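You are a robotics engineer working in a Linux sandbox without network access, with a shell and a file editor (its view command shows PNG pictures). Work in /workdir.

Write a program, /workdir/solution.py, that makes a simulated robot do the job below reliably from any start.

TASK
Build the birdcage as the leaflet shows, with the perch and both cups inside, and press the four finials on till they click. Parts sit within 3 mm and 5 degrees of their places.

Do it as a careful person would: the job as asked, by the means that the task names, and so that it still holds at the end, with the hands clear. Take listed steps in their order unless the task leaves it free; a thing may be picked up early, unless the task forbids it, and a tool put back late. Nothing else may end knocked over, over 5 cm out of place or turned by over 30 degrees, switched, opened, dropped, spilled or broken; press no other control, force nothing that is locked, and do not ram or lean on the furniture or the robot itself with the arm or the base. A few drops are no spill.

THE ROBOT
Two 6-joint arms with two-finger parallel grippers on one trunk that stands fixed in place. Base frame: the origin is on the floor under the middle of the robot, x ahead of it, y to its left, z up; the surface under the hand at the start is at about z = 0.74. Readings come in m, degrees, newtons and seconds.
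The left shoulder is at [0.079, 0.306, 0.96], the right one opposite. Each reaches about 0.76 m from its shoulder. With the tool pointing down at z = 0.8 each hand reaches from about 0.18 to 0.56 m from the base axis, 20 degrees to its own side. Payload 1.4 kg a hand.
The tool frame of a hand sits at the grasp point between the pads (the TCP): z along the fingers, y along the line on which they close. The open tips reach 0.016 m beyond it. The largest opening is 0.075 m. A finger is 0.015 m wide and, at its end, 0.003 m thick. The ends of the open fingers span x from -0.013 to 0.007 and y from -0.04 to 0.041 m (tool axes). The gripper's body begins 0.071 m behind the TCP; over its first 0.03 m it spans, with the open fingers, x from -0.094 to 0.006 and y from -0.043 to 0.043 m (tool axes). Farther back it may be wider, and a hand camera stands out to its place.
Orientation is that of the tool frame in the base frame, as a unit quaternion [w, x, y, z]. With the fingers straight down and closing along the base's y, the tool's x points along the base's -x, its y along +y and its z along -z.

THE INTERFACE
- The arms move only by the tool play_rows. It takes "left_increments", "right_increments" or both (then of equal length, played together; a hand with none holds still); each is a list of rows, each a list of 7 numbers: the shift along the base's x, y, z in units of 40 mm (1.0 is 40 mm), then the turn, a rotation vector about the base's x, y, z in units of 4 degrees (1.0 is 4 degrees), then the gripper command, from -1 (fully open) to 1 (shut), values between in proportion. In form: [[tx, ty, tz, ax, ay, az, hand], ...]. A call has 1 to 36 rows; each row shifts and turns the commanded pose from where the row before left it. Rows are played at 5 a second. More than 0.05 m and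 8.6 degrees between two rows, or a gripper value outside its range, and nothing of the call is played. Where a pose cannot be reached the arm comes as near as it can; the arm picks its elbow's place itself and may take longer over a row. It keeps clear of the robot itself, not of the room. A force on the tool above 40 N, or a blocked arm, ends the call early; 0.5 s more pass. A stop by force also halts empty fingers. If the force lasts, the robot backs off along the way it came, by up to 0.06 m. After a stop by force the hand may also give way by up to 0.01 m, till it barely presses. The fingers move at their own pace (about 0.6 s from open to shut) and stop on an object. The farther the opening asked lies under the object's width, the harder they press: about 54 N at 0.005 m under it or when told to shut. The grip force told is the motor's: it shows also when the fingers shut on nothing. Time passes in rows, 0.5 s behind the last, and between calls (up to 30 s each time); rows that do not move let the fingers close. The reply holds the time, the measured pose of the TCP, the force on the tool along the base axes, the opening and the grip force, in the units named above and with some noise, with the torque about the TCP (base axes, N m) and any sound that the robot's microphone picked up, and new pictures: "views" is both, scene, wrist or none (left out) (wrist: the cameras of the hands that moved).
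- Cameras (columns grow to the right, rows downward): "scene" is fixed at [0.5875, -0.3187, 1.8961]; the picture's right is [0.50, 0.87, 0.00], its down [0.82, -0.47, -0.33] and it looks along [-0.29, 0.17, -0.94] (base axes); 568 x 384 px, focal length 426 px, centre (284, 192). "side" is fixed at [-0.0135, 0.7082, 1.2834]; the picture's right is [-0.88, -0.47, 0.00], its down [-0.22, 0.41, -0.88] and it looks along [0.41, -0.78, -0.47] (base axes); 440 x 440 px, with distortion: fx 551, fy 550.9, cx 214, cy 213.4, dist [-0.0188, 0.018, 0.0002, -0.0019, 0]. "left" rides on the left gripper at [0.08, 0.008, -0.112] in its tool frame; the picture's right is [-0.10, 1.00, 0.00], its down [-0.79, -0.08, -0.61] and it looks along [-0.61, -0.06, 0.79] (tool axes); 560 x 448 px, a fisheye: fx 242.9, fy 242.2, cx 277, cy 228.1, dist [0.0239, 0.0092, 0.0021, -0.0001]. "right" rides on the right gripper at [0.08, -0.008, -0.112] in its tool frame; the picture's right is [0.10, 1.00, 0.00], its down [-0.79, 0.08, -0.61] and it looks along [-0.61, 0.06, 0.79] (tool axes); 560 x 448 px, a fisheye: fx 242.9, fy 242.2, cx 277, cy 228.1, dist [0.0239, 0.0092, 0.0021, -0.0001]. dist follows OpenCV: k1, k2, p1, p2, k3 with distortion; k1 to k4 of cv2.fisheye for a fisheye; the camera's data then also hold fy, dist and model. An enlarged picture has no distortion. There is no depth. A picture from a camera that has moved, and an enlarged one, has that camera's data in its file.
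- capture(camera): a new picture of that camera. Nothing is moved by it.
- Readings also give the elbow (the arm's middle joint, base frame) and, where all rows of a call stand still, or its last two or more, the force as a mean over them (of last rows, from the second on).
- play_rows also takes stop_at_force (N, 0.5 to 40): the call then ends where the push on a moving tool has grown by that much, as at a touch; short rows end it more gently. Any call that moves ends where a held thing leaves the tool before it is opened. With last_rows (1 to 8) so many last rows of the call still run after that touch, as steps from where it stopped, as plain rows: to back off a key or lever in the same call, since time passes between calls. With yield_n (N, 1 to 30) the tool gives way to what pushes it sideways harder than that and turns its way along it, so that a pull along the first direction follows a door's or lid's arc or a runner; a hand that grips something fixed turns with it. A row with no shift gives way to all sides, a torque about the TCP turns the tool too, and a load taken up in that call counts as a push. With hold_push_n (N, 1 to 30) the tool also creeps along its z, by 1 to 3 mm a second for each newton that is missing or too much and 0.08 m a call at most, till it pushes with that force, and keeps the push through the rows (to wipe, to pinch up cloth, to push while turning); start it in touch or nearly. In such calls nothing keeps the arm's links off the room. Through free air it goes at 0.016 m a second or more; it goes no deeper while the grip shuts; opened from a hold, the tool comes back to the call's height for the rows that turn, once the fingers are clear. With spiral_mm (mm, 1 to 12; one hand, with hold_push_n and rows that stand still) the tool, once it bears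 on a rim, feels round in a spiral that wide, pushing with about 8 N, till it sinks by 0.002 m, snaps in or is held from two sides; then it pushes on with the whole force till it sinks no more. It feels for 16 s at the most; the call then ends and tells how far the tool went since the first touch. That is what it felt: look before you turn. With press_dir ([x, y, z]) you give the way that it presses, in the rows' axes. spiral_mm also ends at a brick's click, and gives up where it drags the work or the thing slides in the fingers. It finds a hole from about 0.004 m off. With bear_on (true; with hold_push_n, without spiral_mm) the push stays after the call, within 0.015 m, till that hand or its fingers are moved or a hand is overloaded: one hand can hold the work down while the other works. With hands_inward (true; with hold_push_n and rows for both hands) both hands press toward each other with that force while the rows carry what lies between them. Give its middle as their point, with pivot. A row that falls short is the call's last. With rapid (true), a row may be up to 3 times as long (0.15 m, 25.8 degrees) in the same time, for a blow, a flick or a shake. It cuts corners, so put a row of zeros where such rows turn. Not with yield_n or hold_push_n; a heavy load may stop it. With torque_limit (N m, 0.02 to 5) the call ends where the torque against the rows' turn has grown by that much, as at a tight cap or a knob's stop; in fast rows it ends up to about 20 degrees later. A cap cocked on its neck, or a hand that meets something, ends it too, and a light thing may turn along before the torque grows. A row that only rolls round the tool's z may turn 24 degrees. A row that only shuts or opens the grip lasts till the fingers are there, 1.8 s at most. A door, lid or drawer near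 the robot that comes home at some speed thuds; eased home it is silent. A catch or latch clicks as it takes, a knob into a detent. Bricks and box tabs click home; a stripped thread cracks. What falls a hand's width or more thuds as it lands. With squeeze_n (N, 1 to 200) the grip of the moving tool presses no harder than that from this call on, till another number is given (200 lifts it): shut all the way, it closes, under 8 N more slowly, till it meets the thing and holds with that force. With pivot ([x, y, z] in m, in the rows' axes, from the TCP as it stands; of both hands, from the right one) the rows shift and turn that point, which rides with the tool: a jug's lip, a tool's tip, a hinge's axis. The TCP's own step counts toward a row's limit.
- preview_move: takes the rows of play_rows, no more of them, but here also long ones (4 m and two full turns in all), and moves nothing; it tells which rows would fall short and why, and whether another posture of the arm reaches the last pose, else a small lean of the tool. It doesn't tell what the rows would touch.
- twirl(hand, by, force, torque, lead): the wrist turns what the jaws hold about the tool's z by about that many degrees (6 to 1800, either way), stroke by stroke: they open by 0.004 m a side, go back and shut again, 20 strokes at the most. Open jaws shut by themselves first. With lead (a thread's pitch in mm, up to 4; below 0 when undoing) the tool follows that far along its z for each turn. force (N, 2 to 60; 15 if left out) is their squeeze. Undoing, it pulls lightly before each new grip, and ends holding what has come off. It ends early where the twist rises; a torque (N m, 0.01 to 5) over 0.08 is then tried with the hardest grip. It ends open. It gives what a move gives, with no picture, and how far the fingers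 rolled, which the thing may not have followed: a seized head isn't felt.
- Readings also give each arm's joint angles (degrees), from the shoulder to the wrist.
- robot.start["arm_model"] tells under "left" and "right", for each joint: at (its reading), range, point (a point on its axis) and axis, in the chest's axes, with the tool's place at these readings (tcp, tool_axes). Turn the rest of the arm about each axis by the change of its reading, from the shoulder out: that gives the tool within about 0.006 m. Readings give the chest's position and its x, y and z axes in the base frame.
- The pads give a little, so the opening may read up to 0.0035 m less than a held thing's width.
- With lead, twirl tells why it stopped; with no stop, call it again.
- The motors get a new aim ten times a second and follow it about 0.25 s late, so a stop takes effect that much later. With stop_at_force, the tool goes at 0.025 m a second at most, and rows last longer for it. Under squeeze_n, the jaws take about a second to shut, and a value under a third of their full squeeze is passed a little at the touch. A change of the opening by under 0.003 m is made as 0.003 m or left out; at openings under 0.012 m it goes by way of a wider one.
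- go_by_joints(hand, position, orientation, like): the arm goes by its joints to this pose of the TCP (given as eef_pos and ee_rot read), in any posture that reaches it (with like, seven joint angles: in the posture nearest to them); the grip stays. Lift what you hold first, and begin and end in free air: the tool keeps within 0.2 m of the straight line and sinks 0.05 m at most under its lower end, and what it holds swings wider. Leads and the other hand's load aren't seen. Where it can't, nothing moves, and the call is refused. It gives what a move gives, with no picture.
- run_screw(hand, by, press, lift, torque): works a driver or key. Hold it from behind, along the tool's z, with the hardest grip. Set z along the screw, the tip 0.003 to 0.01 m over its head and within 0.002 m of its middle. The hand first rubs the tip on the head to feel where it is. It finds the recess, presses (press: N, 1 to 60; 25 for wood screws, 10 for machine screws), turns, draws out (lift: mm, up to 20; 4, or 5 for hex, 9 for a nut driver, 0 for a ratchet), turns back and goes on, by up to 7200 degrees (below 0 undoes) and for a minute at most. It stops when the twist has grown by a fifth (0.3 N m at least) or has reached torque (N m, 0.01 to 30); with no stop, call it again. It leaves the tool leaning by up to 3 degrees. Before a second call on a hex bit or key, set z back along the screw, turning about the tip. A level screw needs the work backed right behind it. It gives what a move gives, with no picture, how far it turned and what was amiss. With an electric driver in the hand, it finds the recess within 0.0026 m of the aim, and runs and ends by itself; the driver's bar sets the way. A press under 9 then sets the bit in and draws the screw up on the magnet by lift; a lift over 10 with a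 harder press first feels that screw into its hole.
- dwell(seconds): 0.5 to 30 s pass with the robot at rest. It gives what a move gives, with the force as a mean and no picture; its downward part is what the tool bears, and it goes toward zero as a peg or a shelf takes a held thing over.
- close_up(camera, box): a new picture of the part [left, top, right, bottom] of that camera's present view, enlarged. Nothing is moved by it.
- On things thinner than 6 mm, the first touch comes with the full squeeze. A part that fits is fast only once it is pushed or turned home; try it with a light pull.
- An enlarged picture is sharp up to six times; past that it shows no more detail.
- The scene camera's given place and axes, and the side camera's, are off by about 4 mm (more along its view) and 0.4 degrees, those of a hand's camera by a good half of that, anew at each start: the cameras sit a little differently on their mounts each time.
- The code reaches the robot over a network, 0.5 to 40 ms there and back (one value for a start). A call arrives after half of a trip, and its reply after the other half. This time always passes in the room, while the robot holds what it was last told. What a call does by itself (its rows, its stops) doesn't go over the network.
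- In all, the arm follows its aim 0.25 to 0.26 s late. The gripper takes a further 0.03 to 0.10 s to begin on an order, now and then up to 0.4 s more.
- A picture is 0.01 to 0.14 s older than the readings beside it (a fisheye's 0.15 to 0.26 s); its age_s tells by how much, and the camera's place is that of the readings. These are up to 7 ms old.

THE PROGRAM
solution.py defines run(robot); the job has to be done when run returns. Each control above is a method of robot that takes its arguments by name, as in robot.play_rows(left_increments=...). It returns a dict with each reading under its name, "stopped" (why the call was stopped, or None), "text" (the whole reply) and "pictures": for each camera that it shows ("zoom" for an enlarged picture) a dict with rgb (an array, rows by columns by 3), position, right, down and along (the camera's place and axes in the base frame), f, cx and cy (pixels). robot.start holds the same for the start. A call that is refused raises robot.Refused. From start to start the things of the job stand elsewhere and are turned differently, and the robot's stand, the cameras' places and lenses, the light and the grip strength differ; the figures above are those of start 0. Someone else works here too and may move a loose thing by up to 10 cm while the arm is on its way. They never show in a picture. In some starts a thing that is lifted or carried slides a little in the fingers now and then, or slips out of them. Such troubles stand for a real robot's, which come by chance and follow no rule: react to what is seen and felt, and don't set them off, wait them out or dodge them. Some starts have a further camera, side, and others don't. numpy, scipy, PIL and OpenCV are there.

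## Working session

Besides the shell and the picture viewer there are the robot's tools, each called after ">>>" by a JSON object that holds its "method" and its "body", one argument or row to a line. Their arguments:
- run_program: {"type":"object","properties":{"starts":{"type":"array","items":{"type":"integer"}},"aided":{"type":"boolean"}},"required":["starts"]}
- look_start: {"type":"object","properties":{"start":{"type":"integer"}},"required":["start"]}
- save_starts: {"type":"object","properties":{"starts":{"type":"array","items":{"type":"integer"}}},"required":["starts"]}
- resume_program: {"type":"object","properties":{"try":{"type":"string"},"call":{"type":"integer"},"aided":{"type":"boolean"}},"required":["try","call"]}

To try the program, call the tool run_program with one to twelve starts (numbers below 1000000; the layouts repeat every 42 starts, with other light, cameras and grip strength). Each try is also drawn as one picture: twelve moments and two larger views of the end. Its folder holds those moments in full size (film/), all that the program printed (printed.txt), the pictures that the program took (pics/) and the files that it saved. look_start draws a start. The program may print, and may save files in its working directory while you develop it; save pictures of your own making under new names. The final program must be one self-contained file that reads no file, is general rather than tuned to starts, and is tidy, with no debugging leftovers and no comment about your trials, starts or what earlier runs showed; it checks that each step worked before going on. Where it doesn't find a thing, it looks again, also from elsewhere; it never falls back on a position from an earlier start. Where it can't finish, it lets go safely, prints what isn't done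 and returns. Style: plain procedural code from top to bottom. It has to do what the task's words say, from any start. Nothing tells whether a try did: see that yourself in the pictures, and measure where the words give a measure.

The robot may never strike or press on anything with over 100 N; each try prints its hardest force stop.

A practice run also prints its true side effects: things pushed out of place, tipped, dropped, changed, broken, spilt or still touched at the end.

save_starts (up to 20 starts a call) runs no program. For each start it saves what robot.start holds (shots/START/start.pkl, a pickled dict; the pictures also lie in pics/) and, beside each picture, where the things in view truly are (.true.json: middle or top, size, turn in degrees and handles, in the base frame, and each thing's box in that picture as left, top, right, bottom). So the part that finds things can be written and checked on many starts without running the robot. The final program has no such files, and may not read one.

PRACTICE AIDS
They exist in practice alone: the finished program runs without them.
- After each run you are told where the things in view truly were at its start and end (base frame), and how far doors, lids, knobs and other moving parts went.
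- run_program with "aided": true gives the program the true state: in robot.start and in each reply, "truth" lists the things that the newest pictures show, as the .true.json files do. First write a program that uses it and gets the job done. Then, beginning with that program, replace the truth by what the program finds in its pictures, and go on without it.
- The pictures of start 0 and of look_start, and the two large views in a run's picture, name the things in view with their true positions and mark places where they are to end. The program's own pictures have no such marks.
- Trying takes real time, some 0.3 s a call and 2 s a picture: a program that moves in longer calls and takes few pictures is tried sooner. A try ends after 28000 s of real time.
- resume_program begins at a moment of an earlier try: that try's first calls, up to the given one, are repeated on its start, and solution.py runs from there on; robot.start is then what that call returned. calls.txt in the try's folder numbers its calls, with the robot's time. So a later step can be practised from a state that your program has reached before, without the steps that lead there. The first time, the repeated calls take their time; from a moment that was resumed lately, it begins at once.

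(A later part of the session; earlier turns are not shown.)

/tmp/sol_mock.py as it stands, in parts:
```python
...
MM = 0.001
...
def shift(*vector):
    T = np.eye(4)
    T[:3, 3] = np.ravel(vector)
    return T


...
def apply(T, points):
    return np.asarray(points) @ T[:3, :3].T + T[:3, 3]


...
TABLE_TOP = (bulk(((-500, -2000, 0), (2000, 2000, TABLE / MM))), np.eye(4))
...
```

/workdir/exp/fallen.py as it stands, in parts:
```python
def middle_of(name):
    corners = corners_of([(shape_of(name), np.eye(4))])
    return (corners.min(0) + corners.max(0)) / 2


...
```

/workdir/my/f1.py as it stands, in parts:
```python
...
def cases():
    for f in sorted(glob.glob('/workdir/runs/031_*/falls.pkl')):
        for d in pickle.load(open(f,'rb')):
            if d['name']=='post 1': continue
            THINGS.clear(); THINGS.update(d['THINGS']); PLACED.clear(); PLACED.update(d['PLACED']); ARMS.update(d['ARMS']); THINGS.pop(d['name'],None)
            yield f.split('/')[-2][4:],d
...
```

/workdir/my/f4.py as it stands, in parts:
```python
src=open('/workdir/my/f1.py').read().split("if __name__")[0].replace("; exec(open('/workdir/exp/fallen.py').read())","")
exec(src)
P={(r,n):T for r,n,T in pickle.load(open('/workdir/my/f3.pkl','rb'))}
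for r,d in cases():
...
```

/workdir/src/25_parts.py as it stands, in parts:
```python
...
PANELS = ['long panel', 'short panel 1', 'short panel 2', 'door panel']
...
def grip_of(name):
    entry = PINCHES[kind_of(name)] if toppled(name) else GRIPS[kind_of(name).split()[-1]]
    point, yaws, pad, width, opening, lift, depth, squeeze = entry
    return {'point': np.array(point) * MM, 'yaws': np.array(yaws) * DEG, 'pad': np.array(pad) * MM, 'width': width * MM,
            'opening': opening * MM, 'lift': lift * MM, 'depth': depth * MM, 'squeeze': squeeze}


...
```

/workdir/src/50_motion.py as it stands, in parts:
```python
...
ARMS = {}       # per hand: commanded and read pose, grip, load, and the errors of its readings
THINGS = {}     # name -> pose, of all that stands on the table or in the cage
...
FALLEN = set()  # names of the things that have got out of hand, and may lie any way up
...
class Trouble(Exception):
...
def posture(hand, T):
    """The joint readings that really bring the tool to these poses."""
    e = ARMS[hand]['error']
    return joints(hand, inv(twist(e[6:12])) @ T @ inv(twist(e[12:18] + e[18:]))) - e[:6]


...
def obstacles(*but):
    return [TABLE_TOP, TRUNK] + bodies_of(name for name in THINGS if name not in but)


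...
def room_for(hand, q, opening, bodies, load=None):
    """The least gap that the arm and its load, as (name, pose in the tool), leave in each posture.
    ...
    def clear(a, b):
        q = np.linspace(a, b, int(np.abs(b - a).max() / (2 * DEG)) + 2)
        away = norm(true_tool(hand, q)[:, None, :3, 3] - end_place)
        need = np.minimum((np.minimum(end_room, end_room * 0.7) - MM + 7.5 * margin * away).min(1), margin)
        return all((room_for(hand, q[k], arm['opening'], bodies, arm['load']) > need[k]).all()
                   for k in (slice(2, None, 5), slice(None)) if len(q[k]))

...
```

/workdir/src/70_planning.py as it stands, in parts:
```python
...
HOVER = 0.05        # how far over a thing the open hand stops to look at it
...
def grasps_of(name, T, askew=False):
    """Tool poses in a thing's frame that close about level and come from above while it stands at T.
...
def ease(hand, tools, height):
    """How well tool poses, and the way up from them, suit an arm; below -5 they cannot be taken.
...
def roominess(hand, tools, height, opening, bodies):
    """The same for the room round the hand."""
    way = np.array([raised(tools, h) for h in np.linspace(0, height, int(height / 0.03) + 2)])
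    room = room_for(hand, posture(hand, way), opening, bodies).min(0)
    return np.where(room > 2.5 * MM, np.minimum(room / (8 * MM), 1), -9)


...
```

```bash
cd /workdir; cat src/75_handling.py src/90_job.py
```

```text
# ---------------------------------------------------------------- taking and setting down

def settle(robot, hand, T):
    """Creep to a true tool pose against the joints' friction; where the fingertips bear on something, ease off."""
    for _ in range(3):
        if ARMS[hand]['force'][2] < 10 and norm(true_tool(hand)[:3, 3] - T[:3, 3]) > MM:
            play(robot, hand, [aimed(hand) + 0.6 * (posture(hand, T) - joints(hand, ARMS[hand]['read']))])
    if ARMS[hand]['force'][2] >= 10:
        unload(robot, hand)


def commanded(hand):
    return true_tool(hand, aimed(hand))


def nudge(robot, hand, move, step=0.01, **options):
    """Move the commanded pose by a motion of the world, which keeps its lead over the friction."""
    T = commanded(hand)
    return play(robot, hand, paced(hand, [aimed(hand), *posture(hand, between(T, move @ T, 4))], step), **options)


def lift(robot, hand, height, **options):
    return nudge(robot, hand, raised(commanded(hand), height) @ inv(commanded(hand)), **options)


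def levers(hand):
    """How far the tool rises for a radian of each joint."""
    heights = frames(hand, aimed(hand) + 1e-6 * np.eye(7, 6))[-1][:, 2, 3]
    return (heights[:6] - heights[6]) / 1e-6


def give(hand):
    """How far the soft joints give for each newton that the hand presses down with."""
    return (levers(hand) ** 2 / STIFFNESS).sum()


def press_down(robot, hand, depth, force):
    """Lower the hand by up to this depth, in small steps, till it bears with this force."""
    longest = np.clip(7 * give(hand), 1.5 * MM, 3.5 * MM)
    for step in np.diff(np.linspace(0, depth, int(np.ceil(max(depth, 0) / longest)) + 1)):
        if ARMS[hand]['force'][2] > force:
            break
        if play(robot, hand, posture(hand, between(commanded(hand), shift(-step * Z) @ commanded(hand), 2))):
            break


def unload(robot, hand):
    """Take back the push that the soft joints store."""
    if ARMS[hand]['force'][2] > 4:
        nudge(robot, hand, shift((ARMS[hand]['force'][2] - 2) * give(hand) * Z), 0.005)


def see(robot, hand, names, slack, least=0.4):
    """Find things with a hand's camera, small ones also in a close-up."""
    cam, points = snapshot(robot, hand), corners_of(bodies_of(names))
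    cams = [cam] if np.ptp(points, axis=0).max() > 0.06 else [cam, enlarged(robot, hand, cam, points)]
    if not locate(hand, cams, names, slack, least):
        lose(names[0])


def see_rest(robot, hand, name, T):
    """Look closely at how a small part near this pose has come to rest; gives its pose, or None."""
    rests, guess = rests_of(name)[1], footing(name, T)
    favour = np.array([0.2 * (angle((guess @ rest)[:3, 2], T[:3, 2]) < 30 * DEG) for rest in rests])
    variants = [[(shape_of(name), rest)] for rest in rests]
    share, k, found = examine(robot, hand, snapshot(robot, hand), guess, variants, favour)
    return found @ rests[k] if share > 0.45 else None


def lose(name):
    """Forget a thing that is not where it was, with what stands on it, so that it is looked for anew."""
    for gone in cage() if name == 'floor' else ['rack', *racked()] if name in racked() else [name]:
        del THINGS[gone]
    raise Trouble(f'the {name} is not where it was')


def cage():
    return ['floor', *PLACED]


def see_load(hand, cams, slack=0.0):
    """Find how the load sits between the fingers: about as it was gripped, unless it has clearly slid or swung.

    Slack (mm) is given with pictures of the other hand. Only those show how far it has slid down."""
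    arm, tool = ARMS[hand], true_tool(hand)
    name, screens = arm['load'][0], [PLATFORM] + [(part, shift(-3 * MM * Z) @ T) for part, T in bodies_of(THINGS)]
    pad, T = tool @ shift(grip_of(name)['pad']), tool @ arm['gripped']

    def seen(drop, shifts, turns):
        twists = np.vstack([freedom(pad, np.hypot(shifts, slack), np.hypot(turns, slack / 3)),
                            freedom(T, turns=(0, 0, 3 * (name == 'roof')))])
        found = fit(cams, [(shape_of(name), shift(-drop * Z) @ T)], twists, screens)
        pose = found['move'] @ shift(-drop * Z) @ T
        possible = not drop or found['count'] > 25 and pose[2, 3] > arm['plan']['goal'][2, 3] - 5 * MM
        return found['share'] * possible, inv(tool) @ pose

    share, held = seen(0, (1, 0.4, 1), (0.5, 1, 0.5))
    if share < (0.72 if slack else 0.62):
        drops, shifts = ((0.002, 0.01, 0.02), (3, 0.6, 3)) if slack else ((0, 0), (1.6, 0.6, 1))
        slid = max((seen(drop, shifts, (1.2, 5, 1.2)) for drop in drops), key=lambda s: s[0])
        if slid[0] > max(share + (0.05 if slack else 0.12), 0.45):
            share, held = slid
            arm['gripped'] = held
    if share > 0.3:
        arm['load'] = (name, held)
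    if share > 0.55 and (slack or name == 'roof'):
        arm['gripped'] = held


def take(robot, plan):
    """Come down on a thing, looking on the way, grip it and lift it."""
    name, hand, grasp = plan['name'], plan['hand'], plan['grasp']
    arm, grip = ARMS[hand], grip_of(name)
    park(robot, other(hand))
    arm['grip'] = 1 - 2 * (grip['opening'] + plan['askew']) / WIDEST
    travel(robot, hand, posture(hand, raised(THINGS[name] @ grasp, HOVER)))
    if name in loose() and len(rests_of(name)[1]) > 1:
        expected = THINGS.pop(name)
        seen = see_rest(robot, hand, name, expected)
        if seen is not None:
            THINGS[name] = seen
        if seen is None or angle(seen[:3, 2], expected[:3, 2]) > 20 * DEG:
            raise Trouble(f'the {name} does not lie as it seemed')
    if name not in tumbled():
        see(robot, hand, [name] + [n for n in ['rack', *racked()] if name in racked() and n != name], 2.5)
    elif see_fallen(robot, hand, name, 5) > 15 * DEG:
        raise Trouble(f'the {name} does not lie as it seemed')
    line(robot, hand, raised(THINGS[name] @ grasp, 0.022))
    if name not in tumbled():
        see(robot, hand, [name], 1.0, 0.25 if name in racked() else 0.4)
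    else:
        see_fallen(robot, hand, name, 1.5)
    line(robot, hand, THINGS[name] @ grasp, 0.01)
    settle(robot, hand, THINGS[name] @ grasp)
    held = inv(true_tool(hand)) @ THINGS[name]
    set_grip(robot, hand, 0, squeeze_n=grip['squeeze'])
    if abs(arm['opening'] - grip['width'] + MM) > 3.5 * MM + plan['askew']:
        set_grip(robot, hand, grip['opening'] + plan['askew'], squeeze_n=200)
        lift(robot, hand, HOVER)
        lose(name)
    arm['gripped'] = shift((held - inv(grasp))[:3, 3] * [1, 0, 1]) @ inv(grasp)
    arm['load'] = (name, arm['gripped'])
    arm['plan'] = dict(plan, start=THINGS.pop(name), tries=0)
    if lift(robot, hand, grip['lift']):
        raise Trouble(f'the {name} does not lift')
    if name in FALLEN:
        draw_back(robot, hand)


def let_go(robot, hand, T):
    """Open the hand, leaving its load at T, and draw it up or, from a pinch, straight back."""
    arm, name = ARMS[hand], ARMS[hand]['load'][0]
    unload(robot, hand)
    opening, back = grip_of(name)['opening'], -1.3 * true_tool(hand)[:3, 2] if toppled(name) else Z
    arm['load'], THINGS[name] = None, T
    set_grip(robot, hand, opening, squeeze_n=200)
    nudge(robot, hand, shift(0.03 * back), 0.012)


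def set_down(robot, hand, goal):
    """Carry the load to a place on the table or in the rack, and let it go there once it stands."""
    arm, name = ARMS[hand], ARMS[hand]['load'][0]
    travel(robot, hand, posture(hand, shift(0.035 * Z) @ goal @ inv(arm['load'][1])))
    cams, slotted = [snapshot(robot, hand)], name in IN_RACK and name not in FALLEN
    over, force = (0.02, 3) if slotted else (0.008, 6) if name in IN_RACK else (0.003, 3)
    if slotted:
        locate(hand, cams, ['rack', *racked()], 0.5)
    see_load(hand, cams)
    for attempt in range(12 if slotted else 1):
        stray = RNG.normal(size=3) * [1, 1, 0] * min(attempt, 2) * MM
        line(robot, hand, shift(over * Z + stray) @ goal @ inv(arm['load'][1]), 0.008)
        press_down(robot, hand, over + 0.02, force)
        if load_pose(hand)[2, 3] < goal[2, 3] + 6 * MM:
            break
    let_go(robot, hand, goal)


def put_down(robot, hand, goal):
    """Set the load on the table, and look at how it has come to rest."""
    name = ARMS[hand]['load'][0]
    set_down(robot, hand, goal)
    if name in CUPS + FINIALS:
        seen = see_rest(robot, hand, name, THINGS.pop(name))
        if seen is not None:
            THINGS[name] = seen
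    elif name in tumbled():
        see_fallen(robot, hand, name, 3)
    else:
        see(robot, hand, [name], 3)


def pull_floor(robot, plan):
    """Hook the fingertips into a recess and slide the floor over the table; it then has to be found anew."""
    hand = plan['hand']
    park(robot, other(hand))
    ARMS[hand]['grip'] = 1 - 2 * 0.004 / WIDEST
    travel(robot, hand, posture(hand, shift(0.03 * Z) @ THINGS['floor'] @ plan['hook']))
    see(robot, hand, ['floor'], 2.5)
    line(robot, hand, THINGS['floor'] @ plan['hook'], 0.008)
    settle(robot, hand, THINGS['floor'] @ plan['hook'])
    del THINGS['floor']
    nudge(robot, hand, shift(plan['way']), 0.006, stop_at_force=25)
    nudge(robot, hand, shift(-0.008 * unit(plan['way'])))
    nudge(robot, hand, shift(HOVER * Z))
    line(robot, hand, shift(0.03 * Z) @ commanded(hand))


def draw_back(robot, hand):
    """Raise a hand, with what it holds, till it is clear of everything."""
    arm = ARMS[hand]
    unload(robot, hand)
    heights = np.arange(0, 0.2, 0.01)
    q = posture(hand, np.array([raised(commanded(hand), h) for h in heights]))
    count = np.argmax(np.r_[leeway(q) < 0, True])
    room = room_for(hand, q[:count], arm['opening'], surroundings(hand), arm['load']) if count else [0]
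    height = heights[np.argmax(np.minimum(room, 0.012))]
    if height and lift(robot, hand, height, stop_at_force=20) and arm['load']:
        let_go(robot, hand, load_pose(hand))        # it is stuck fast


# ---------------------------------------------------------------- the job

STEPS = [CUPS, ['perch'], POSTS, PANELS[:3], ['door panel'], ['roof'], FINIALS]


def learn_arms(robot):
    rack = ['rack', *IN_RACK]
    for hand, sights in (('right', [['floor'], ['roof'], ['floor']]), ('left', [['floor'], rack, rack, ['floor']])):
        park(robot, other(hand))
        calibrate(robot, hand, [(names, 2) for names in sights])


def deliver(robot, hand):
    """Bring a hand's load where its plan says; after three failures, back to where it came from."""
    plan = ARMS[hand]['plan']
    plan['tries'] += 1
    if plan['tries'] > 3:
        put_down(robot, hand, plan['start'])
    elif 'seat' in plan:
        fit_load(robot, hand, plan['seat'])
    else:
        put_down(robot, hand, plan['goal'])


def carry_out(robot, plan):
    if plan['name'] in racked():
        BEFORE[plan['name']] = from_above(robot)
    SPOILT.append(THINGS[plan['name']] @ plan['grasp'])
    take(robot, plan)
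    deliver(robot, plan['hand'])
    SPOILT.pop()


def lay_floor(robot, goal, moves):
    """One move toward laying the floor at its place, with the small parts standing clear; true when it is so."""
    names = [name for name in moves if moves[name] < 5 and awkward(name, goal)]
    plan = next(filter(None, (plan_aside(name, goal) for name in names)), None)
    if plan:
        moves[plan['name']] += 1
    elif norm(THINGS['floor'][:3, 3] - goal[:3, 3]) < 0.012 and angle(THINGS['floor'][:3, 0], goal[:3, 0]) < 6 * DEG:
        return True
    else:
        survey(robot, anew=True)
        if any(moves[name] < 5 and awkward(name, goal) and name not in names for name in moves):
            return False
        plan = plan_floor(goal) or plan_pull(goal)
    if not plan:
        raise Trouble('the floor cannot be brought to its place')
    (pull_floor if 'hook' in plan else carry_out)(robot, plan)
    return False


def plan_small(name):
    """Fit a cup or a finial or, where that cannot be done from where it is, move it."""
    floor = THINGS['floor']
    goals = floor @ np.vstack(SEATS[kind_of(name)][free_seats(name)])
    plan = None if lies(name) else plan_move(name, goals, approach_of(name))
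    return dict(plan, seat=inv(floor) @ plan['goal']) if plan else plan_aside(name, floor)


def add_one(robot, step):
    """One move toward fitting these parts; true when all of them are in."""
    names = [name for name in step if name not in PLACED]
    if not names:
        return True
    if names[0] in CUPS + FINIALS:
        plans = map(plan_small, sorted(names, key=lies, reverse=True))
    else:
        askew = any(angle(THINGS[name][:3, 2], Z) > 12 * DEG for name in tumbled())
        plans = [dict(plan, seat=inv(THINGS['floor']) @ plan['goal']) for plan in ([] if askew else rehearse(names, {}))]
        plans = plans or map(plan_upright, tumbled())
    plan = next(filter(None, plans), None)
    if not plan:
        raise Trouble('out of reach: ' + ', '.join(names))
    carry_out(robot, plan)
    return False


def persist(robot, action, *arguments):
    """Repeat an action till it gives a result; after a mishap, back off, look round and finish what was begun."""
    mishaps = 0
    for _ in range(40):
        try:
            for hand in ARMS if mishaps else []:
                draw_back(robot, hand)
            survey(robot)
            for hand in [hand for hand in ARMS if ARMS[hand]['load']]:
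                deliver(robot, hand)
                survey(robot)
            result = action(robot, *arguments)
            if result is not False:
                return result
            mishaps = 0
        except (Trouble, robot.Refused, np.linalg.LinAlgError) as trouble:
            mishaps += 1
            if mishaps > 6:
                raise Trouble(str(trouble))
    raise Trouble('the work makes no headway')


def withdraw(robot):
    """Put back whatever the hands still hold, and take them clear."""
    for hand, arm in ARMS.items():
        for _ in range(3):
            with contextlib.suppress(Trouble, robot.Refused):
                draw_back(robot, hand)
                if arm['load']:
                    set_down(robot, hand, arm['plan']['start'])
                park(robot, hand)
                break


def run(robot):
    wake(robot)
    try:
        persist(robot, learn_arms)
        persist(robot, lay_floor, work_place(), dict.fromkeys(FINIALS + CUPS, 0))
        for step in STEPS:
            persist(robot, add_one, step)
    except Exception as trouble:        # whatever it was, the hands are to end empty and clear
        print(f'Given up: {trouble}. Not fitted:', ', '.join(name for name in sum(STEPS, []) if name not in PLACED))
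    withdraw(robot)
```

```bash
cd /workdir; cat src/10_geometry.py src/30_arms.py my/f1.py
```

```text
"""Build the birdcage of the leaflet with two arms, guided by models fitted to the pictures."""
import contextlib
import itertools

import cv2
import numpy as np
from scipy.spatial import ConvexHull
from scipy.spatial.transform import Rotation

MM = 0.001
DEG = np.pi / 180
TABLE = 0.74
X, Y, Z = np.eye(3)
RNG = np.random.default_rng(1)


# ---------------------------------------------------------------- geometry

def unit(v):
    return v / np.maximum(np.linalg.norm(v, axis=-1, keepdims=True), 1e-12)


def norm(v):
    return np.linalg.norm(v, axis=-1)


def turn(vector):
    """The pose that turns about the origin by a rotation vector."""
    T = np.eye(4)
    T[:3, :3] = cv2.Rodrigues(np.array(vector, float))[0]
    return T


def shift(*vector):
    T = np.eye(4)
    T[:3, 3] = np.ravel(vector)
    return T


def about(point, vector):
    return shift(point) @ turn(vector) @ shift(-np.asarray(point))


def place(x, y, z, yaw=0.0):
    return shift(x, y, z) @ turn(yaw * Z)


def inv(T):
    return np.linalg.inv(T)


def apply(T, points):
    return np.asarray(points) @ T[:3, :3].T + T[:3, 3]


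def rotation_of(T):
    return Rotation.from_matrix(T[:3, :3]).as_rotvec()


def yaw_of(T):
    return np.arctan2(T[1, 0] - T[0, 1], T[0, 0] + T[1, 1])


def angle(a, b):
    return np.arccos(np.clip(unit(a) @ unit(b), -1, 1))


def wrap(a, period=2 * np.pi):
    return (a + period / 2) % period - period / 2


def twist(vector):
    """The pose of a small motion (shift, turn about the base's origin)."""
    v, w = np.asarray(vector[:3]), np.asarray(vector[3:])
    return shift(v + np.cross(w, v) / 2 + np.cross(w, np.cross(w, v)) / 6) @ turn(w)


def freedom(T, shifts=(0, 0, 0), turns=(0, 0, 0)):
    """Twists along and about the axes of a frame, scaled by their spreads (mm, degrees)."""
    rows = [np.r_[T[:3, k] * s * MM, 0, 0, 0] for k, s in enumerate(shifts) if s]
    rows += [np.r_[np.cross(T[:3, 3], T[:3, k]), T[:3, k]] * s * DEG for k, s in enumerate(turns) if s]
    return np.array(rows).reshape(-1, 6)


# ---------------------------------------------------------------- the arms

SIDE = {'left': 1, 'right': -1}
LOWEST = np.array([-140, -88, 27, -88, -88, -118]) * DEG
HIGHEST = np.array([140, 118, 175, 88, 88, 118]) * DEG
LINKS = [(2, 1, (0.06, 0, 0.96)), (1, 1, (0.02, 0, 0)), (1, 1, (0, 0, 0.264)), (1, 1, (-0.06, 0, 0.245)),
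         (0, -1, (0, 0, 0.074)), (2, 1, (0, 0, 0))]      # axis, its sense, place on the link before
WRIST_TO_TOOL = shift(0.044, 0, 0.1663)
STIFFNESS = np.array([400, 400, 400, 40, 25, 25])       # of the joints, N m per radian
WIDEST = 0.075
FINGERTIP = np.array([0.002, 0, 0.015])                 # in the tool's frame


def frames(hand, q):
    """The frames of the six joints and of the tool, for one posture or many."""
    q = np.asarray(q)
    T, result = shift(0, 0.3 * SIDE[hand], 0), []
    for k, (axis, sense, offset) in enumerate(LINKS):
        step = np.tile(shift(offset), q.shape[:-1] + (1, 1))
        i, j = (axis + 1) % 3, (axis + 2) % 3
        step[..., i, i] = step[..., j, j] = np.cos(q[..., k])
        step[..., j, i] = sense * np.sin(q[..., k])
        step[..., i, j] = -step[..., j, i]
        T = T @ step
        result.append(T)
    return result + [T @ WRIST_TO_TOOL]


def joints(hand, T):
    """The posture for a tool pose; out of reach, its elbow angle is negative."""
    x, z = T[..., :3, 0], T[..., :3, 2]
    wrist = (T @ inv(WRIST_TO_TOOL))[..., :3, 3] - [0.06, 0.3 * SIDE[hand], 0.96]
    azimuth = np.arctan2(wrist[..., 1], wrist[..., 0])
    c, s = np.cos(azimuth), np.sin(azimuth)
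    pitch = np.arctan2(z[..., 0] * c + z[..., 1] * s, z[..., 2]) % (2 * np.pi)
    yaw = np.arcsin(np.clip(z[..., 1] * c - z[..., 0] * s, -1, 1))
    ahead = np.stack([np.cos(pitch) * c, np.cos(pitch) * s, -np.sin(pitch)], -1)
    roll = np.arctan2((ahead * np.cross(x, z)).sum(-1), (ahead * x).sum(-1))
    out = np.hypot(wrist[..., 0], wrist[..., 1]) - 0.02 - 0.074 * np.sin(pitch)
    up = wrist[..., 2] - 0.074 * np.cos(pitch)
    upper, fore = 0.264, np.hypot(0.06, 0.245)
    cosine = (out ** 2 + up ** 2 - upper ** 2 - fore ** 2) / (2 * upper * fore)
    bent = np.arccos(np.clip(cosine, -1, 1))
    shoulder = np.arctan2(out, up) - np.arctan2(fore * np.sin(bent), upper + fore * np.cos(bent))
    elbow = np.where(cosine > 1, -cosine, bent + np.arctan2(0.06, 0.245))
    return np.stack([azimuth, shoulder, elbow, pitch - shoulder - elbow, yaw, roll], -1)


def leeway(q):
    """How far a posture is from the joints' limits."""
    return np.minimum(q - LOWEST, HIGHEST - q).min(-1)


def pointing(yaw, tilt=0.0):
    """The tool pointing down, with its camera looking toward yaw and its fingers tilted that way."""
    return turn(yaw * Z) @ turn(-tilt * Y) @ np.diag([-1.0, 1, -1, 1])


def hand_balls(hand, opening):
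    """Balls (x, y, z, radius) that fill the fingers but for their very tips, the body and the camera."""
    rows = [(6, 2, -10, 4, 3), (0, 2.7, -15, 4, 3), (-9, 3.5, -20, 3, 3), (-19, 5, -25, 1, 3),
            (-32, 8, -36, -2, 3), (-46, 11, -62, -5, 4), (-62, 13, -80, -7, 4)]
    balls = [(x, side * (opening / MM / 2 + r), z, r) for z, r, back, front, count in rows
             for x in np.linspace(back, front, count) for side in (1, -1)]
    balls += [(x, y, -85, 17) for x in (-78, -44, -10) for y in (-28, 0, 28)]
    balls += [(-44, 0, -110, 38), (-44, 0, -140, 42), (-44, 0, -170, 50)]
    balls += [(78, 8 * SIDE[hand], -118, 23), (50, 0, -128, 14), (20, 0, -128, 14)]
    return np.array(balls) * MM


def arm_balls(hand, q):
    """Balls along the upper arm, the forearm and the wrist with its motor, for many postures."""
    links = frames(hand, q)
    f = [T[..., :3, 3] for T in links]
    middles = [f[a] + s * (f[a + 1] - f[a]) for a in (1, 2) for s in (0.25, 0.5, 0.75, 1)] + [(f[3] + f[4]) / 2]
    middles += [f[4] - out * links[3][..., :3, 0] for out in (0.05, 0.082)]
    radii = np.broadcast_to([[0.05]] * 9 + [[0.042]] * 2, np.shape(q)[:-1] + (11, 1))
    return np.concatenate([np.stack(middles, -2), radii], -1)


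def part_balls(part):
    """Balls on a grid that fill a part's blocks."""
    balls = []
    for low, high in part['blocks']:
        r = min((high - low).min() / 2, 0.01)
        lines = [np.linspace(a + r, b - r, int(np.ceil((b - a - 2 * r) / 0.022 - 1e-6)) + 1) for a, b in zip(low, high)]
        balls += [(*middle, r) for middle in itertools.product(*lines)]
    return np.array(balls)


def carried(T, balls):
    """Balls moved by one pose or by many."""
    middles = balls[..., :3] @ np.swapaxes(T[..., :3, :3], -1, -2) + T[..., None, :3, 3]
    return np.concatenate([middles, np.broadcast_to(balls[..., 3:], middles.shape[:-1] + (1,))], -1)


def gap(balls, bodies):
    """The least distance from each set of balls to the bodies, up to 0.05 m."""
    flat = balls.reshape(-1, 4)
    result = np.full(len(flat), 0.05)
    for part, T in bodies:
        local = (flat[:, :3] - T[:3, 3]) @ T[:3, :3]
        for low, high in part['blocks']:
            out = np.maximum(low - local, local - high)
            far = out.max(1)
            near = np.nonzero(far - flat[:, 3] < result)[0]
            distance = norm(np.maximum(out[near], 0)) + np.minimum(far[near], 0) - flat[near, 3]
            result[near] = np.minimum(result[near], distance)
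    return result.reshape(balls.shape[:-1]).min(-1)


def bulk(*blocks):
    part = shape()
    for low, high in blocks:
        box(part, low, high)
    return finish(part, *blocks)


TABLE_TOP = (bulk(((-500, -2000, 0), (2000, 2000, TABLE / MM))), np.eye(4))
TRUNK = (bulk(((-150, -440, 807), (169, 440, 877)), ((-60, -45, 880), (50, 45, 1400))), np.eye(4))
SHOULDERS = (bulk(*[((-10, y - 65, 880), (130, y + 65, 1010)) for y in (-300, 300)]), np.eye(4))
PLATFORM = (bulk(((-150, -430, 810), (168, 430, 875))), np.eye(4))
ARM_BULK = {1: bulk(((-45, -50, -40), (45, 50, 300))), 2: bulk(((-100, -50, -40), (40, 50, 285))),
            3: bulk(((-108, -35, 40), (40, 35, 108))),
            6: bulk(((-94, -50, -215), (6, 50, -50)), ((0, -25, -140), (95, 25, -100)),
                    ((-40, -25, -50), (6, 25, 14)))}      # by the index of the frame that carries it


exec(open('/workdir/tools/dev.py').read()); exec(open('/workdir/exp/fallen.py').read())
def cases():
    for f in sorted(glob.glob('/workdir/runs/031_*/falls.pkl')):
        for d in pickle.load(open(f,'rb')):
            if d['name']=='post 1': continue
            THINGS.clear(); THINGS.update(d['THINGS']); PLACED.clear(); PLACED.update(d['PLACED']); ARMS.update(d['ARMS']); THINGS.pop(d['name'],None)
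            yield f.split('/')[-2][4:],d
if __name__=='__main__':
  ims=[]
  for r,d in cases():
    t=time.time(); name=d['name']; cam=without_alike(d['above'],name); B=rummage(cam,name,4)
    print(r,name,'%.0fs'%(time.time()-t),[(round(s,2),int(norm(project(cam,apply(T,middle_of(name)))-project(cam,d['centre']))/.37)) for s,T in B],flush=True)
    im=None
    for (s,T),c in zip(B,[(0,255,0),(255,0,255),(0,0,255),(255,255,0)]): im=draw(cam,[(shape_of(name),T)],im=im,col=c)
    ims.append(im)
  cv2.imwrite('/workdir/my/t.png',np.vstack([np.hstack(ims[i:i+3]) for i in range(0,12,3)]))
```

```bash
cd /workdir; cat > my/f5.py <<'EOF'
src=open('/workdir/my/f1.py').read().split("if __name__")[0].replace("; exec(open('/workdir/exp/fallen.py').read())","")
exec(src)
P={(r,n):T for r,n,T in pickle.load(open('/workdir/my/f3.pkl','rb'))}
for r,d in cases():
    name=d['name']
    if (r,name) not in P or (r,name)==('start8','perch'): continue
    T=P[r,name]; T=shift((d['centre']-apply(T,middle_of(name)))[2]*Z)@T
    THINGS[name]=T; FALLEN.clear(); FALLEN.add(name)
    for a in ARMS.values(): a['load']=None
    g=grasps_of(name,T)
    print(r,name,d['centre'].round(3),'axis',T[:3,2].round(2),'y',T[:3,1].round(2),'ngrasp',len(g),'floor',THINGS['floor'][:3,3].round(2), 'rack',THINGS['rack'][:3,3].round(2))
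    for hand in ARMS:
        e=ease(hand,T@g,HOVER); ok=e>-5
        if ok.any():
            bodies = obstacles(name) if name in PANELS else obstacles()
            ro=roominess(hand,T@g[ok],HOVER,grip_of(name)['opening'],bodies)
            rt=room_for(hand,posture(hand,T@g[ok]),grip_of(name)['opening'],[TABLE_TOP])
            print('   ',hand,ok.sum(),'ease',e.max().round(2),'roomy',(ro>-5).sum(),'table room',(rt/MM).round(0)[:20])
EOF
python3 my/f5.py; grep -n "def obstacles" -A14 src/*; grep -n "def room_for" -A16 src/*; grep -n "def toppled" -B3 -A12 src/*
```

```text
start1 perch [0.226 0.335 0.747] axis [-0.93 -0.36  0.  ] y [ 0.01 -0.01  1.  ] ngrasp 15 floor [ 0.32 -0.    0.74] rack [0.4  0.12 0.74]
    left 4 ease 0.86 roomy 0 table room [  1.  -3. -13.  -8.]
start1 short panel 2 [0.599 0.225 0.744] axis [-0.91 -0.42  0.  ] y [0. 0. 1.] ngrasp 30 floor [ 0.33 -0.    0.74] rack [0.4  0.12 0.74]
    left 1 ease 0.58 roomy 1 table room [8.]
start1 long panel [0.404 0.174 0.81 ] axis [0.   0.14 0.99] y [-0.    0.99 -0.14] ngrasp 46 floor [ 0.33 -0.    0.74] rack [0.4  0.12 0.74]
    left 16 ease 0.72 roomy 0 table room [50. 50. 50. 50. 50. 50. 50. 50. 50. 50. 50. 50. 50. 50. 50. 50.]
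start1 door panel [0.316 0.089 0.8  ] axis [-0.63 -0.55  0.54] y [0.36 0.41 0.84] ngrasp 30 floor [ 0.33 -0.    0.74] rack [0.4  0.12 0.74]
    left 25 ease 0.86 roomy 6 table room [27. 46. 50. 50. 50. 50. 50. 50. 50. 50. 50. 50. 50. 17. 36. 48. 50. -4. -3. -2.]
start13 perch [0.328 0.208 0.8  ] axis [-0.    0.01  1.  ] y [ 0.92 -0.39  0.  ] ngrasp 46 floor [ 0.31 -0.08  0.74] rack [0.4  0.07 0.74]
    left 41 ease 0.99 roomy 0 table room [36. 42. 50. 50. 50. 50. 50. 50. 50. 50. 50. 50. 50. 50. 50. 50. 50. 50. 50. 50.]
    right 6 ease 0.82 roomy 0 table room [50. 50. 50. 50. 50. 50.]
start13 short panel 2 [0.328 0.238 0.773] axis [-0.1  -0.99  0.11] y [0.02 0.11 0.99] ngrasp 30 floor [ 0.31 -0.08  0.74] rack [0.4  0.07 0.74]
    left 30 ease 0.98 roomy 4 table room [31. 33. 36. 37.  6. 16. 25. 29. 30. 31. 34. 36. 37. 36. 36. 30. 32. 35. 36.  5.]
start13 long panel [ 0.266 -0.088  0.801] axis [-0.09 -0.84  0.54] y [0.06 0.53 0.84] ngrasp 30 floor [ 0.31 -0.08  0.74] rack [0.4  0.07 0.74]
    left 15 ease 1.0 roomy 4 table room [50. 50. 50. 50. 50. 50. -4. -2. -1. -1. -1. -1. -0. -0. -1.]
    right 3 ease 0.3 roomy 0 table room [50.  0.  0.]
start13 door panel [ 0.336 -0.072  0.801] axis [-0.08 -0.83  0.55] y [0.06 0.54 0.84] ngrasp 30 floor [ 0.31 -0.08  0.74] rack [0.4  0.07 0.74]
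    left 14 ease 0.99 roomy 0 table room [50. 50. 50. 50. 50. 28. 33. 38. 42. 45. 45. 45. 45. 45.]
    right 1 ease 0.12 roomy 0 table room [50.]
start8 post 4 [0.653 0.418 0.75 ] axis [ 0.88  0.48 -0.01] y [-0.01 -0.01 -1.  ] ngrasp 15 floor [ 0.33 -0.06  0.74] rack [0.45 0.06 0.74]
start8 post 2 [0.257 0.281 0.75 ] axis [-0.86  0.5   0.01] y [-0.01 -0.05  1.  ] ngrasp 15 floor [ 0.33 -0.06  0.74] rack [0.45 0.06 0.74]
    left 4 ease 0.86 roomy 0 table room [ 5.  7.  2. -3.]
src/50_motion.py:139:def obstacles(*but):
src/50_motion.py-140-    return [TABLE_TOP, TRUNK] + bodies_of(name for name in THINGS if name not in but)
src/50_motion.py-141-
src/50_motion.py-142-
src/50_motion.py-143-def surroundings(hand):
src/50_motion.py-144-    return obstacles() + arm_bodies(other(hand)) + load_bodies(other(hand))
src/50_motion.py-145-
src/50_motion.py-146-
src/50_motion.py-147-def room_for(hand, q, opening, bodies, load=None):
src/50_motion.py-148-    """The least gap that the arm and its load, as (name, pose in the tool), leave in each posture.
src/50_motion.py-149-
src/50_motion.py-150-    The robot guards its trunk by its readings, so postures that read as near to it count as tight."""
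src/50_motion.py-151-    e, balls = ARMS[hand]['error'], hand_balls(hand, opening)
src/50_motion.py-152-    as_read = gap(carried(frames(hand, q)[-1], balls), [TRUNK])
src/50_motion.py-153-    if load:
src/50_motion.py:147:def room_for(hand, q, opening, bodies, load=None):
src/50_motion.py-148-    """The least gap that the arm and its load, as (name, pose in the tool), leave in each posture.
src/50_motion.py-149-
src/50_motion.py-150-    The robot guards its trunk by its readings, so postures that read as near to it count as tight."""
src/50_motion.py-151-    e, balls = ARMS[hand]['error'], hand_balls(hand, opening)
src/50_motion.py-152-    as_read = gap(carried(frames(hand, q)[-1], balls), [TRUNK])
src/50_motion.py-153-    if load:
src/50_motion.py-154-        balls = np.vstack([balls, carried(load[1], part_balls(shape_of(load[0])))])
src/50_motion.py-155-    return np.min([np.maximum(as_read, as_read / 4 + 4 * MM),
src/50_motion.py-156-                   gap(carried(true_tool(hand, q), balls), bodies + [SHOULDERS]),
src/50_motion.py-157-                   gap(carried(twist(e[6:12]), arm_balls(hand, q + e[:6])), bodies)], 0)
src/50_motion.py-158-
src/50_motion.py-159-
src/50_motion.py-160-def free_path(hand, goal, margin):
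src/50_motion.py-161-    """Postures that lead to the goal, straight or by a way point or two; None if none are found.
src/50_motion.py-162-
src/50_motion.py-163-    They keep a margin to everything, which may shrink toward the ends."""
src/50_motion.py-126-    return [(shape_of(ARMS[hand]['load'][0]), load_pose(hand))] if ARMS[hand]['load'] else []
src/50_motion.py-127-
src/50_motion.py-128-
src/50_motion.py:129:def toppled(name):
src/50_motion.py-130-    """Whether a part of the rack lies on its side, or lay so when it was picked up."""
src/50_motion.py-131-    poses = [arm['plan']['start'] for arm in ARMS.values() if arm['load'] and arm['load'][0] == name]
src/50_motion.py-132-    return name in IN_RACK and (poses + [THINGS.get(name, np.eye(4))])[0][2, 2] < 0.75
src/50_motion.py-133-
src/50_motion.py-134-
src/50_motion.py-135-def other(hand):
src/50_motion.py-136-    return 'left' if hand == 'right' else 'right'
src/50_motion.py-137-
src/50_motion.py-138-
src/50_motion.py-139-def obstacles(*but):
src/50_motion.py-140-    return [TABLE_TOP, TRUNK] + bodies_of(name for name in THINGS if name not in but)
src/50_motion.py-141-
```

```bash
cd /workdir; cat tools/lg.sh; tools/lg.sh 030_start131 455 475 2>/dev/null | cut -c1-200 | head -50; grep -l "left the tool\|leaves the tool\|slipped" runs/0*/dev.txt 2>/dev/null | head -30
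```

```text
#!/bin/bash
# lg.sh RUN [from_call [to_call [f]]] : compact log (f = with fit lines)
grep -v "None \['head pan[^']*'\]$" /workdir/runs/$1/dev.txt | awk -v a=${2:-0} -v b=${3:-99999} -v f=${4:-0} '{c=substr($2,2)+0} c>=a&&c<=b&&!/CHECKPOINT/&&(f!="0"||!/  fit /){$1="";print}' | sed 's/\[ /[/g; s/ \]/]/g; s/\([0-9]\)\. /\1 /g; s/\([0-9]\)\.\]/\1]/g; s/\([ [-]\)0\./\1./g; s/np\.//g' | cut -c2-${W:-150}
#463 held .0192 [-3.2 0 -.5]
#463 PATH post 2 .048 3 2.0s rows 49
#465 !! play_rows stopped in row 8 (left hand): the held thing left the tool; the commanded pose is now the measured one ['heard: thud', 'stopped in 
#465 TROUBLE the post 2 slipped out of the fingers
runs/014_start20/dev.txt
runs/017_start11/dev.txt
runs/019_start20/dev.txt
runs/019_start36/dev.txt
runs/020_start0/dev.txt
runs/020_start12/dev.txt
runs/020_start26/dev.txt
runs/020_start7/dev.txt
runs/023_start105/dev.txt
runs/026_start116/dev.txt
runs/030_start131/dev.txt
runs/031_start1/dev.txt
runs/031_start13/dev.txt
runs/031_start8/dev.txt
```

```bash
cd /workdir; cat src/50_motion.py
```

```text
# ---------------------------------------------------------------- moving the arms

ARMS = {}       # per hand: commanded and read pose, grip, load, and the errors of its readings
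THINGS = {}     # name -> pose, of all that stands on the table or in the cage
PLACED = {}     # name -> pose on the cage's floor, of the parts that are built in
FALLEN = set()  # names of the things that have got out of hand, and may lie any way up
SPOILT = []     # tool poses of the grasps that have led to a mishap
BEFORE = {}     # name -> the picture from above, just before that part was taken from the rack

# The errors: joint offsets, a twist of the base, a twist of the tool, and one that holds only nearby.
ERROR_SPREAD = np.r_[np.array([1.5, 2.5, 2.5, 3.5, 2.5, 2.5]) * DEG, [7 * MM] * 3, [0.4 * DEG] * 3,
                     [3 * MM] * 3, [0.7 * DEG] * 3, [1.2 * MM] * 3, [0.3 * DEG] * 3]
PARKED = np.array([60, -30, 110, 70, 0, 0]) * DEG


class Trouble(Exception):
    """A step went wrong and has to be looked at anew."""


def reading(reply, hand):
    T = shift(reply[hand + '_eef_pos'])
    T[:3, :3] = Rotation.from_quat(np.roll(reply[hand + '_ee_rot'], -1)).as_matrix()
    return T


def take_readings(reply):
    for hand, arm in ARMS.items():
        arm.update(read=reading(reply, hand), opening=reply[hand + '_opening'],
                   force=np.array(reply[hand + '_force']))


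def true_tool(hand, q=None, error=None):
    """Where the tool really is at these joint readings, by default the present ones."""
    e = ARMS[hand]['error'] if error is None else error
    q = joints(hand, ARMS[hand]['read']) if q is None else q
    return twist(e[6:12]) @ frames(hand, q + e[:6])[-1] @ twist(e[12:18] + e[18:])


def posture(hand, T):
    """The joint readings that really bring the tool to these poses."""
    e = ARMS[hand]['error']
    return joints(hand, inv(twist(e[6:12])) @ T @ inv(twist(e[12:18] + e[18:]))) - e[:6]


def play(robot, hand, postures, **options):
    """Command the postures, one a row; gives the reason if the robot stopped early."""
    arm, rows = ARMS[hand], []
    if leeway(np.array(postures)).min() < min(leeway(aimed(hand)), 0) - DEG:
        raise Trouble(f'the {hand} arm cannot reach so far')
    for T in frames(hand, np.array(postures))[-1]:
        way, swing = (T - arm['aim'])[:3, 3], rotation_of(T @ inv(arm['aim']))
        rows.append([*way / 0.04, *swing / (4 * DEG), arm['grip']])
        arm['aim'] = T
    for k in range(0, len(rows), 36):
        reply = robot.play_rows(**{hand + '_increments': np.array(rows[k:k + 36]).tolist()}, **options)
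        take_readings(reply)
        arm['heard'] += reply['text']
        stopped = reply['stopped'] or ('out of reach' if 'out of reach' in reply['text'] else None)
        if stopped:
            arm['aim'] = arm['read']
        if arm['load'] and arm['opening'] < grip_of(arm['load'][0])['width'] / 2:
            name, arm['load'] = arm['load'][0], None
            FALLEN.add(name)
            raise Trouble(f'the {name} slipped out of the fingers')
        if stopped:
            return stopped
    return None


def aimed(hand):
    return joints(hand, ARMS[hand]['aim'])


def between(a, b, count):
    """Poses from just after a up to b on the straight line."""
    way = rotation_of(b @ inv(a))
    return np.array([shift(s * (b[:3, 3] - a[:3, 3])) @ about(a[:3, 3], s * way) @ a
                     for s in (np.arange(count) + 1) / count])


def paced(hand, path, step):
    """Rows along a chain of postures, gentle at both ends."""
    dense = np.vstack([np.linspace(a, b, 30, endpoint=False) for a, b in zip(path, path[1:])] + [path[-1]])
    T = frames(hand, dense)[-1]
    turns = Rotation.from_matrix(T[1:, :3, :3] @ np.swapaxes(T[:-1, :3, :3], 1, 2)).magnitude()
    turns = np.maximum(turns, np.abs(np.diff(dense, axis=0)).max(1))
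    cost = np.r_[0, np.cumsum(np.maximum(norm(np.diff(T[:, :3, 3], axis=0)) / step, turns / (7 * DEG)))]
    speeds = [min(1, 0.35 * (k + 1), 0.35 * (count - k)) for count in [int(cost[-1]) + 3] for k in range(count)]
    marks = np.cumsum(speeds) / sum(speeds) * cost[-1]
    return np.stack([np.interp(marks, cost, column) for column in dense.T], 1)


def go(robot, hand, path, step=0.035):
    """Move through free air along a chain of postures."""
    stopped = play(robot, hand, paced(hand, [aimed(hand), *path], step))
    if stopped:
        raise Trouble(f'the {hand} arm was stopped: {stopped}')
    arm = ARMS[hand]        # the robot's own aim creeps away from the sum of the rows, so follow it
    arm['aim'] = between(arm['aim'], arm['read'], 4)[0]


def line(robot, hand, T, step=0.015):
    go(robot, hand, posture(hand, between(true_tool(hand, aimed(hand)), T, 6)), step)


def set_grip(robot, hand, opening, **options):
    ARMS[hand]['grip'] = float(np.clip(1 - 2 * opening / WIDEST, -1, 1))
    return play(robot, hand, [aimed(hand)], **options)


def bodies_of(names):
    return [(shape_of(name), THINGS[name]) for name in names]


def arm_bodies(hand, q=None):
    e = ARMS[hand]['error']
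    links = frames(hand, (joints(hand, ARMS[hand]['read']) if q is None else q) + e[:6])
    return [(part, twist(e[6:12]) @ links[k]) for k, part in ARM_BULK.items()]


def load_pose(hand):
    return true_tool(hand) @ ARMS[hand]['load'][1]


def load_bodies(hand):
    return [(shape_of(ARMS[hand]['load'][0]), load_pose(hand))] if ARMS[hand]['load'] else []


def toppled(name):
    """Whether a part of the rack lies on its side, or lay so when it was picked up."""
    poses = [arm['plan']['start'] for arm in ARMS.values() if arm['load'] and arm['load'][0] == name]
    return name in IN_RACK and (poses + [THINGS.get(name, np.eye(4))])[0][2, 2] < 0.75


def other(hand):
    return 'left' if hand == 'right' else 'right'


def obstacles(*but):
    return [TABLE_TOP, TRUNK] + bodies_of(name for name in THINGS if name not in but)


def surroundings(hand):
    return obstacles() + arm_bodies(other(hand)) + load_bodies(other(hand))


def room_for(hand, q, opening, bodies, load=None):
    """The least gap that the arm and its load, as (name, pose in the tool), leave in each posture.

    The robot guards its trunk by its readings, so postures that read as near to it count as tight."""
    e, balls = ARMS[hand]['error'], hand_balls(hand, opening)
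    as_read = gap(carried(frames(hand, q)[-1], balls), [TRUNK])
    if load:
        balls = np.vstack([balls, carried(load[1], part_balls(shape_of(load[0])))])
    return np.min([np.maximum(as_read, as_read / 4 + 4 * MM),
                   gap(carried(true_tool(hand, q), balls), bodies + [SHOULDERS]),
                   gap(carried(twist(e[6:12]), arm_balls(hand, q + e[:6])), bodies)], 0)


def free_path(hand, goal, margin):
    """Postures that lead to the goal, straight or by a way point or two; None if none are found.

    They keep a margin to everything, which may shrink toward the ends."""
    arm, start = ARMS[hand], aimed(hand)
    bodies = surroundings(hand)
    ends = np.array([start, goal])
    end_room, end_place = room_for(hand, ends, arm['opening'], bodies, arm['load']), true_tool(hand, ends)[:, :3, 3]

    def clear(a, b):
        q = np.linspace(a, b, int(np.abs(b - a).max() / (2 * DEG)) + 2)
        away = norm(true_tool(hand, q)[:, None, :3, 3] - end_place)
        need = np.minimum((np.minimum(end_room, end_room * 0.7) - MM + 7.5 * margin * away).min(1), margin)
        return all((room_for(hand, q[k], arm['opening'], bodies, arm['load']) > need[k]).all()
                   for k in (slice(2, None, 5), slice(None)) if len(q[k]))

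    if clear(start, goal):
        return [goal]
    reached = [[start], [goal]]
    for attempt in range(400):
        side = attempt % 2
        wide = min(attempt / 60, 1.5)
        T = shift(RNG.normal(size=3) * 0.05 * wide + Z * (0.03 + 0.012 * (attempt % 17))) @ true_tool(hand, ends[side])
        way = posture(hand, T) + RNG.normal(size=6) * 0.1 * wide
        if leeway(way) < 0:
            way = ends[side] + (PARKED * [0, 1, 1, 1, 1, 1] - ends[side]) * [0, 1, 1, 1, 1, 0] * RNG.uniform(0.1, 1)
        if clear(ends[side], way):
            reached[side].append(way)
            for across in reached[1 - side][:1] + reached[1 - side][1:][-3:]:
                if clear(way, across):
                    return [across, way, goal] if side else [way, across, goal]
    return None


def travel(robot, hand, goal):
    """Go to a posture by a roomy way, resting at its corners; big loads, which may sag and swing, get more room."""
    load = ARMS[hand]['load']
    if np.abs(goal - aimed(hand)).max() < 1.5 * DEG:
        return
    margins = (0.048, 0.04, 0.03, 0.02) if load and load[0] in [*IN_RACK, 'roof'] else (0.03, 0.02)
    path = next(filter(None, (free_path(hand, goal, margin) for margin in margins)), None)
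    if not path:
        raise Trouble(f'the {hand} arm finds no free way')
    for corner in path:
        go(robot, hand, [corner], 0.03 if load else 0.04)


def park(robot, hand):
    travel(robot, hand, PARKED * [SIDE[hand], 1, 1, 1, 1, 1])
```

```bash
cd /workdir; for r in 014_start20 017_start11 019_start20 019_start36 023_start105 026_start116 030_start131; do echo == $r; grep -n -B6 "left the tool" runs/$r/dev.txt | grep -v "  fit " | cut -c1-170 | tail -12; done; sed -n 460,468p runs/030_start131/calls.txt | cut -c1-260
```

```text
== 014_start20
210- 270.1 #168 CHECKPOINT lay
211- 270.1 #168 CHECKPOINT seed cup
212- 270.1 #168 TAKE seed cup right 3.84 [17. 65. 57. 36.  0.  3.]>[ 47.  33. 110.  39.  27. -88.] to [268. -10. 756.]/120
215- 289.9 #179 held 0.0354 [ 0.4  0.7 -1.7]
216: 292.4 #180 !! play_rows stopped in row 7 (right hand): the held thing left the tool; the commanded pose is now the measured one ['stopped in row 7 (right hand): the 
== 017_start11
193- 226.0 #149 TAKE floor right 3.40 [  55.   36.  110.   33.   -4. -105.]>[34. 47. 90. 47.  4. 49.] to [320. -40. 740.]/75
196- 245.6 #159 held 0.0627 [ 0.8  2.6 -6.8]
197: 248.0 #160 !! play_rows stopped in row 4 (right hand): the held thing left the tool; the commanded pose is now the measured one ['stopped in row 4 (right hand): the 
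--
871-1394.3 #1117 CHECKPOINT door panel
872-1394.3 #1117 CHECKPOINT roof
873-1394.3 #1117 TAKE roof right 3.94 [-21.  48.  75.  45. -16.  52.]>[43. 11. 96. 53.  1. -1.] to [323. -40. 894.]/-105
876-1408.0 #1125 held 0.025 [ 0.4  0.5 -3. ]
877:1410.7 #1126 !! play_rows stopped in row 7 (right hand): the held thing left the tool; the commanded pose is now the measured one ['stopped in row 7 (right hand): the
== 019_start20
201- 230.8 #152 TAKE floor left 3.04 [ -23.   66.   53.   60.   -5. -114.]>[-55.  54.  76.  55.   2.  37.] to [320.  20. 740.]/0
204- 246.7 #162 held 0.0626 [ 0.5 -0.1 -6. ]
205: 249.9 #163 !! play_rows stopped in row 10 (left hand): the held thing left the tool; the commanded pose is now the measured one ['stopped in row 10 (left hand): the 
== 019_start36
749- 929.9 #649 REST finial 1 ('[2.3 1.1 0. ] [ 0.   0.  -0.2]', 'stands')
752- 937.6 #658 held 0.0167 [-0.8  0.5 -2.1]
753: 939.5 #659 !! play_rows stopped in row 7 (right hand): the held thing left the tool; the commanded pose is now the measured one ['heard: thud', 'stopped in row 7 (ri
== 023_start105
--
1143-1494.8 #1195 CLICK False over lowest -1.7
1144-1494.8 #1195 LETGO finial 4 [ 0.2 -1.1 -3.6] [-0.7 -0.1 -0. ] [-1.7  1.2  6.6]
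1147-1498.3 #1199 SITS finial 4
1148-1513.3 #1215 CLICK False over lowest 0.0
1149:1515.6 #1217 !! play_rows stopped in row 1 (left hand): the held thing left the tool; the commanded pose is now the measured one ['stopped in row 1 (left hand): the 
--
1163-1547.8 #1248 CLICK False over lowest -2.0
1164-1547.8 #1248 LETGO finial 4 [ 1.2  0.3 -4. ] [-0.3 -0.4  0.1] [-0.6 -0.8 10.9]
1167-1551.4 #1252 SITS finial 4
1168-1565.7 #1267 CLICK False over lowest 0.3
1169:1568.0 #1269 !! play_rows stopped in row 3 (left hand): the held thing left the tool; the commanded pose is now the measured one ['stopped in row 3 (left hand): the 
== 026_start116
208- 227.1 #149 TAKE floor left 3.94 [-29.  59.  63.  47. -16.  63.]>[-40.  29. 118.  15.  15. -37.] to [320.  80. 740.]/90
211: 244.1 #159 !! play_rows stopped in row 6 (left hand): the held thing left the tool; the commanded pose is now the measured one ['stopped in row 6 (left hand): the he
== 030_start131
428- 606.3 #454 CHECKPOINT post 1
429- 606.3 #454 TAKE post 2 left 3.09 [  -9.   33.   91.   65.   40. -103.]>[-43.  47.  68.  36. -27.  37.] to [ 409. -127.  764.]/90
432- 621.0 #463 held 0.0192 [-3.2  0.  -0.5]
433- 621.0 #463 PATH post 2 0.048 3 2.0s rows 49
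434: 627.8 #465 !! play_rows stopped in row 8 (left hand): the held thing left the tool; the commanded pose is now the measured one ['heard: thud', 'stopped in row 8 (lef
460 616.6 s capture
461 618.3 s play_rows
462 619.2 s play_rows
463 621.0 s play_rows
464 625.3 s play_rows
465 627.8 s play_rows
466 630.9 s play_rows
467 631.0 s capture
468 631.0 s close_up
```

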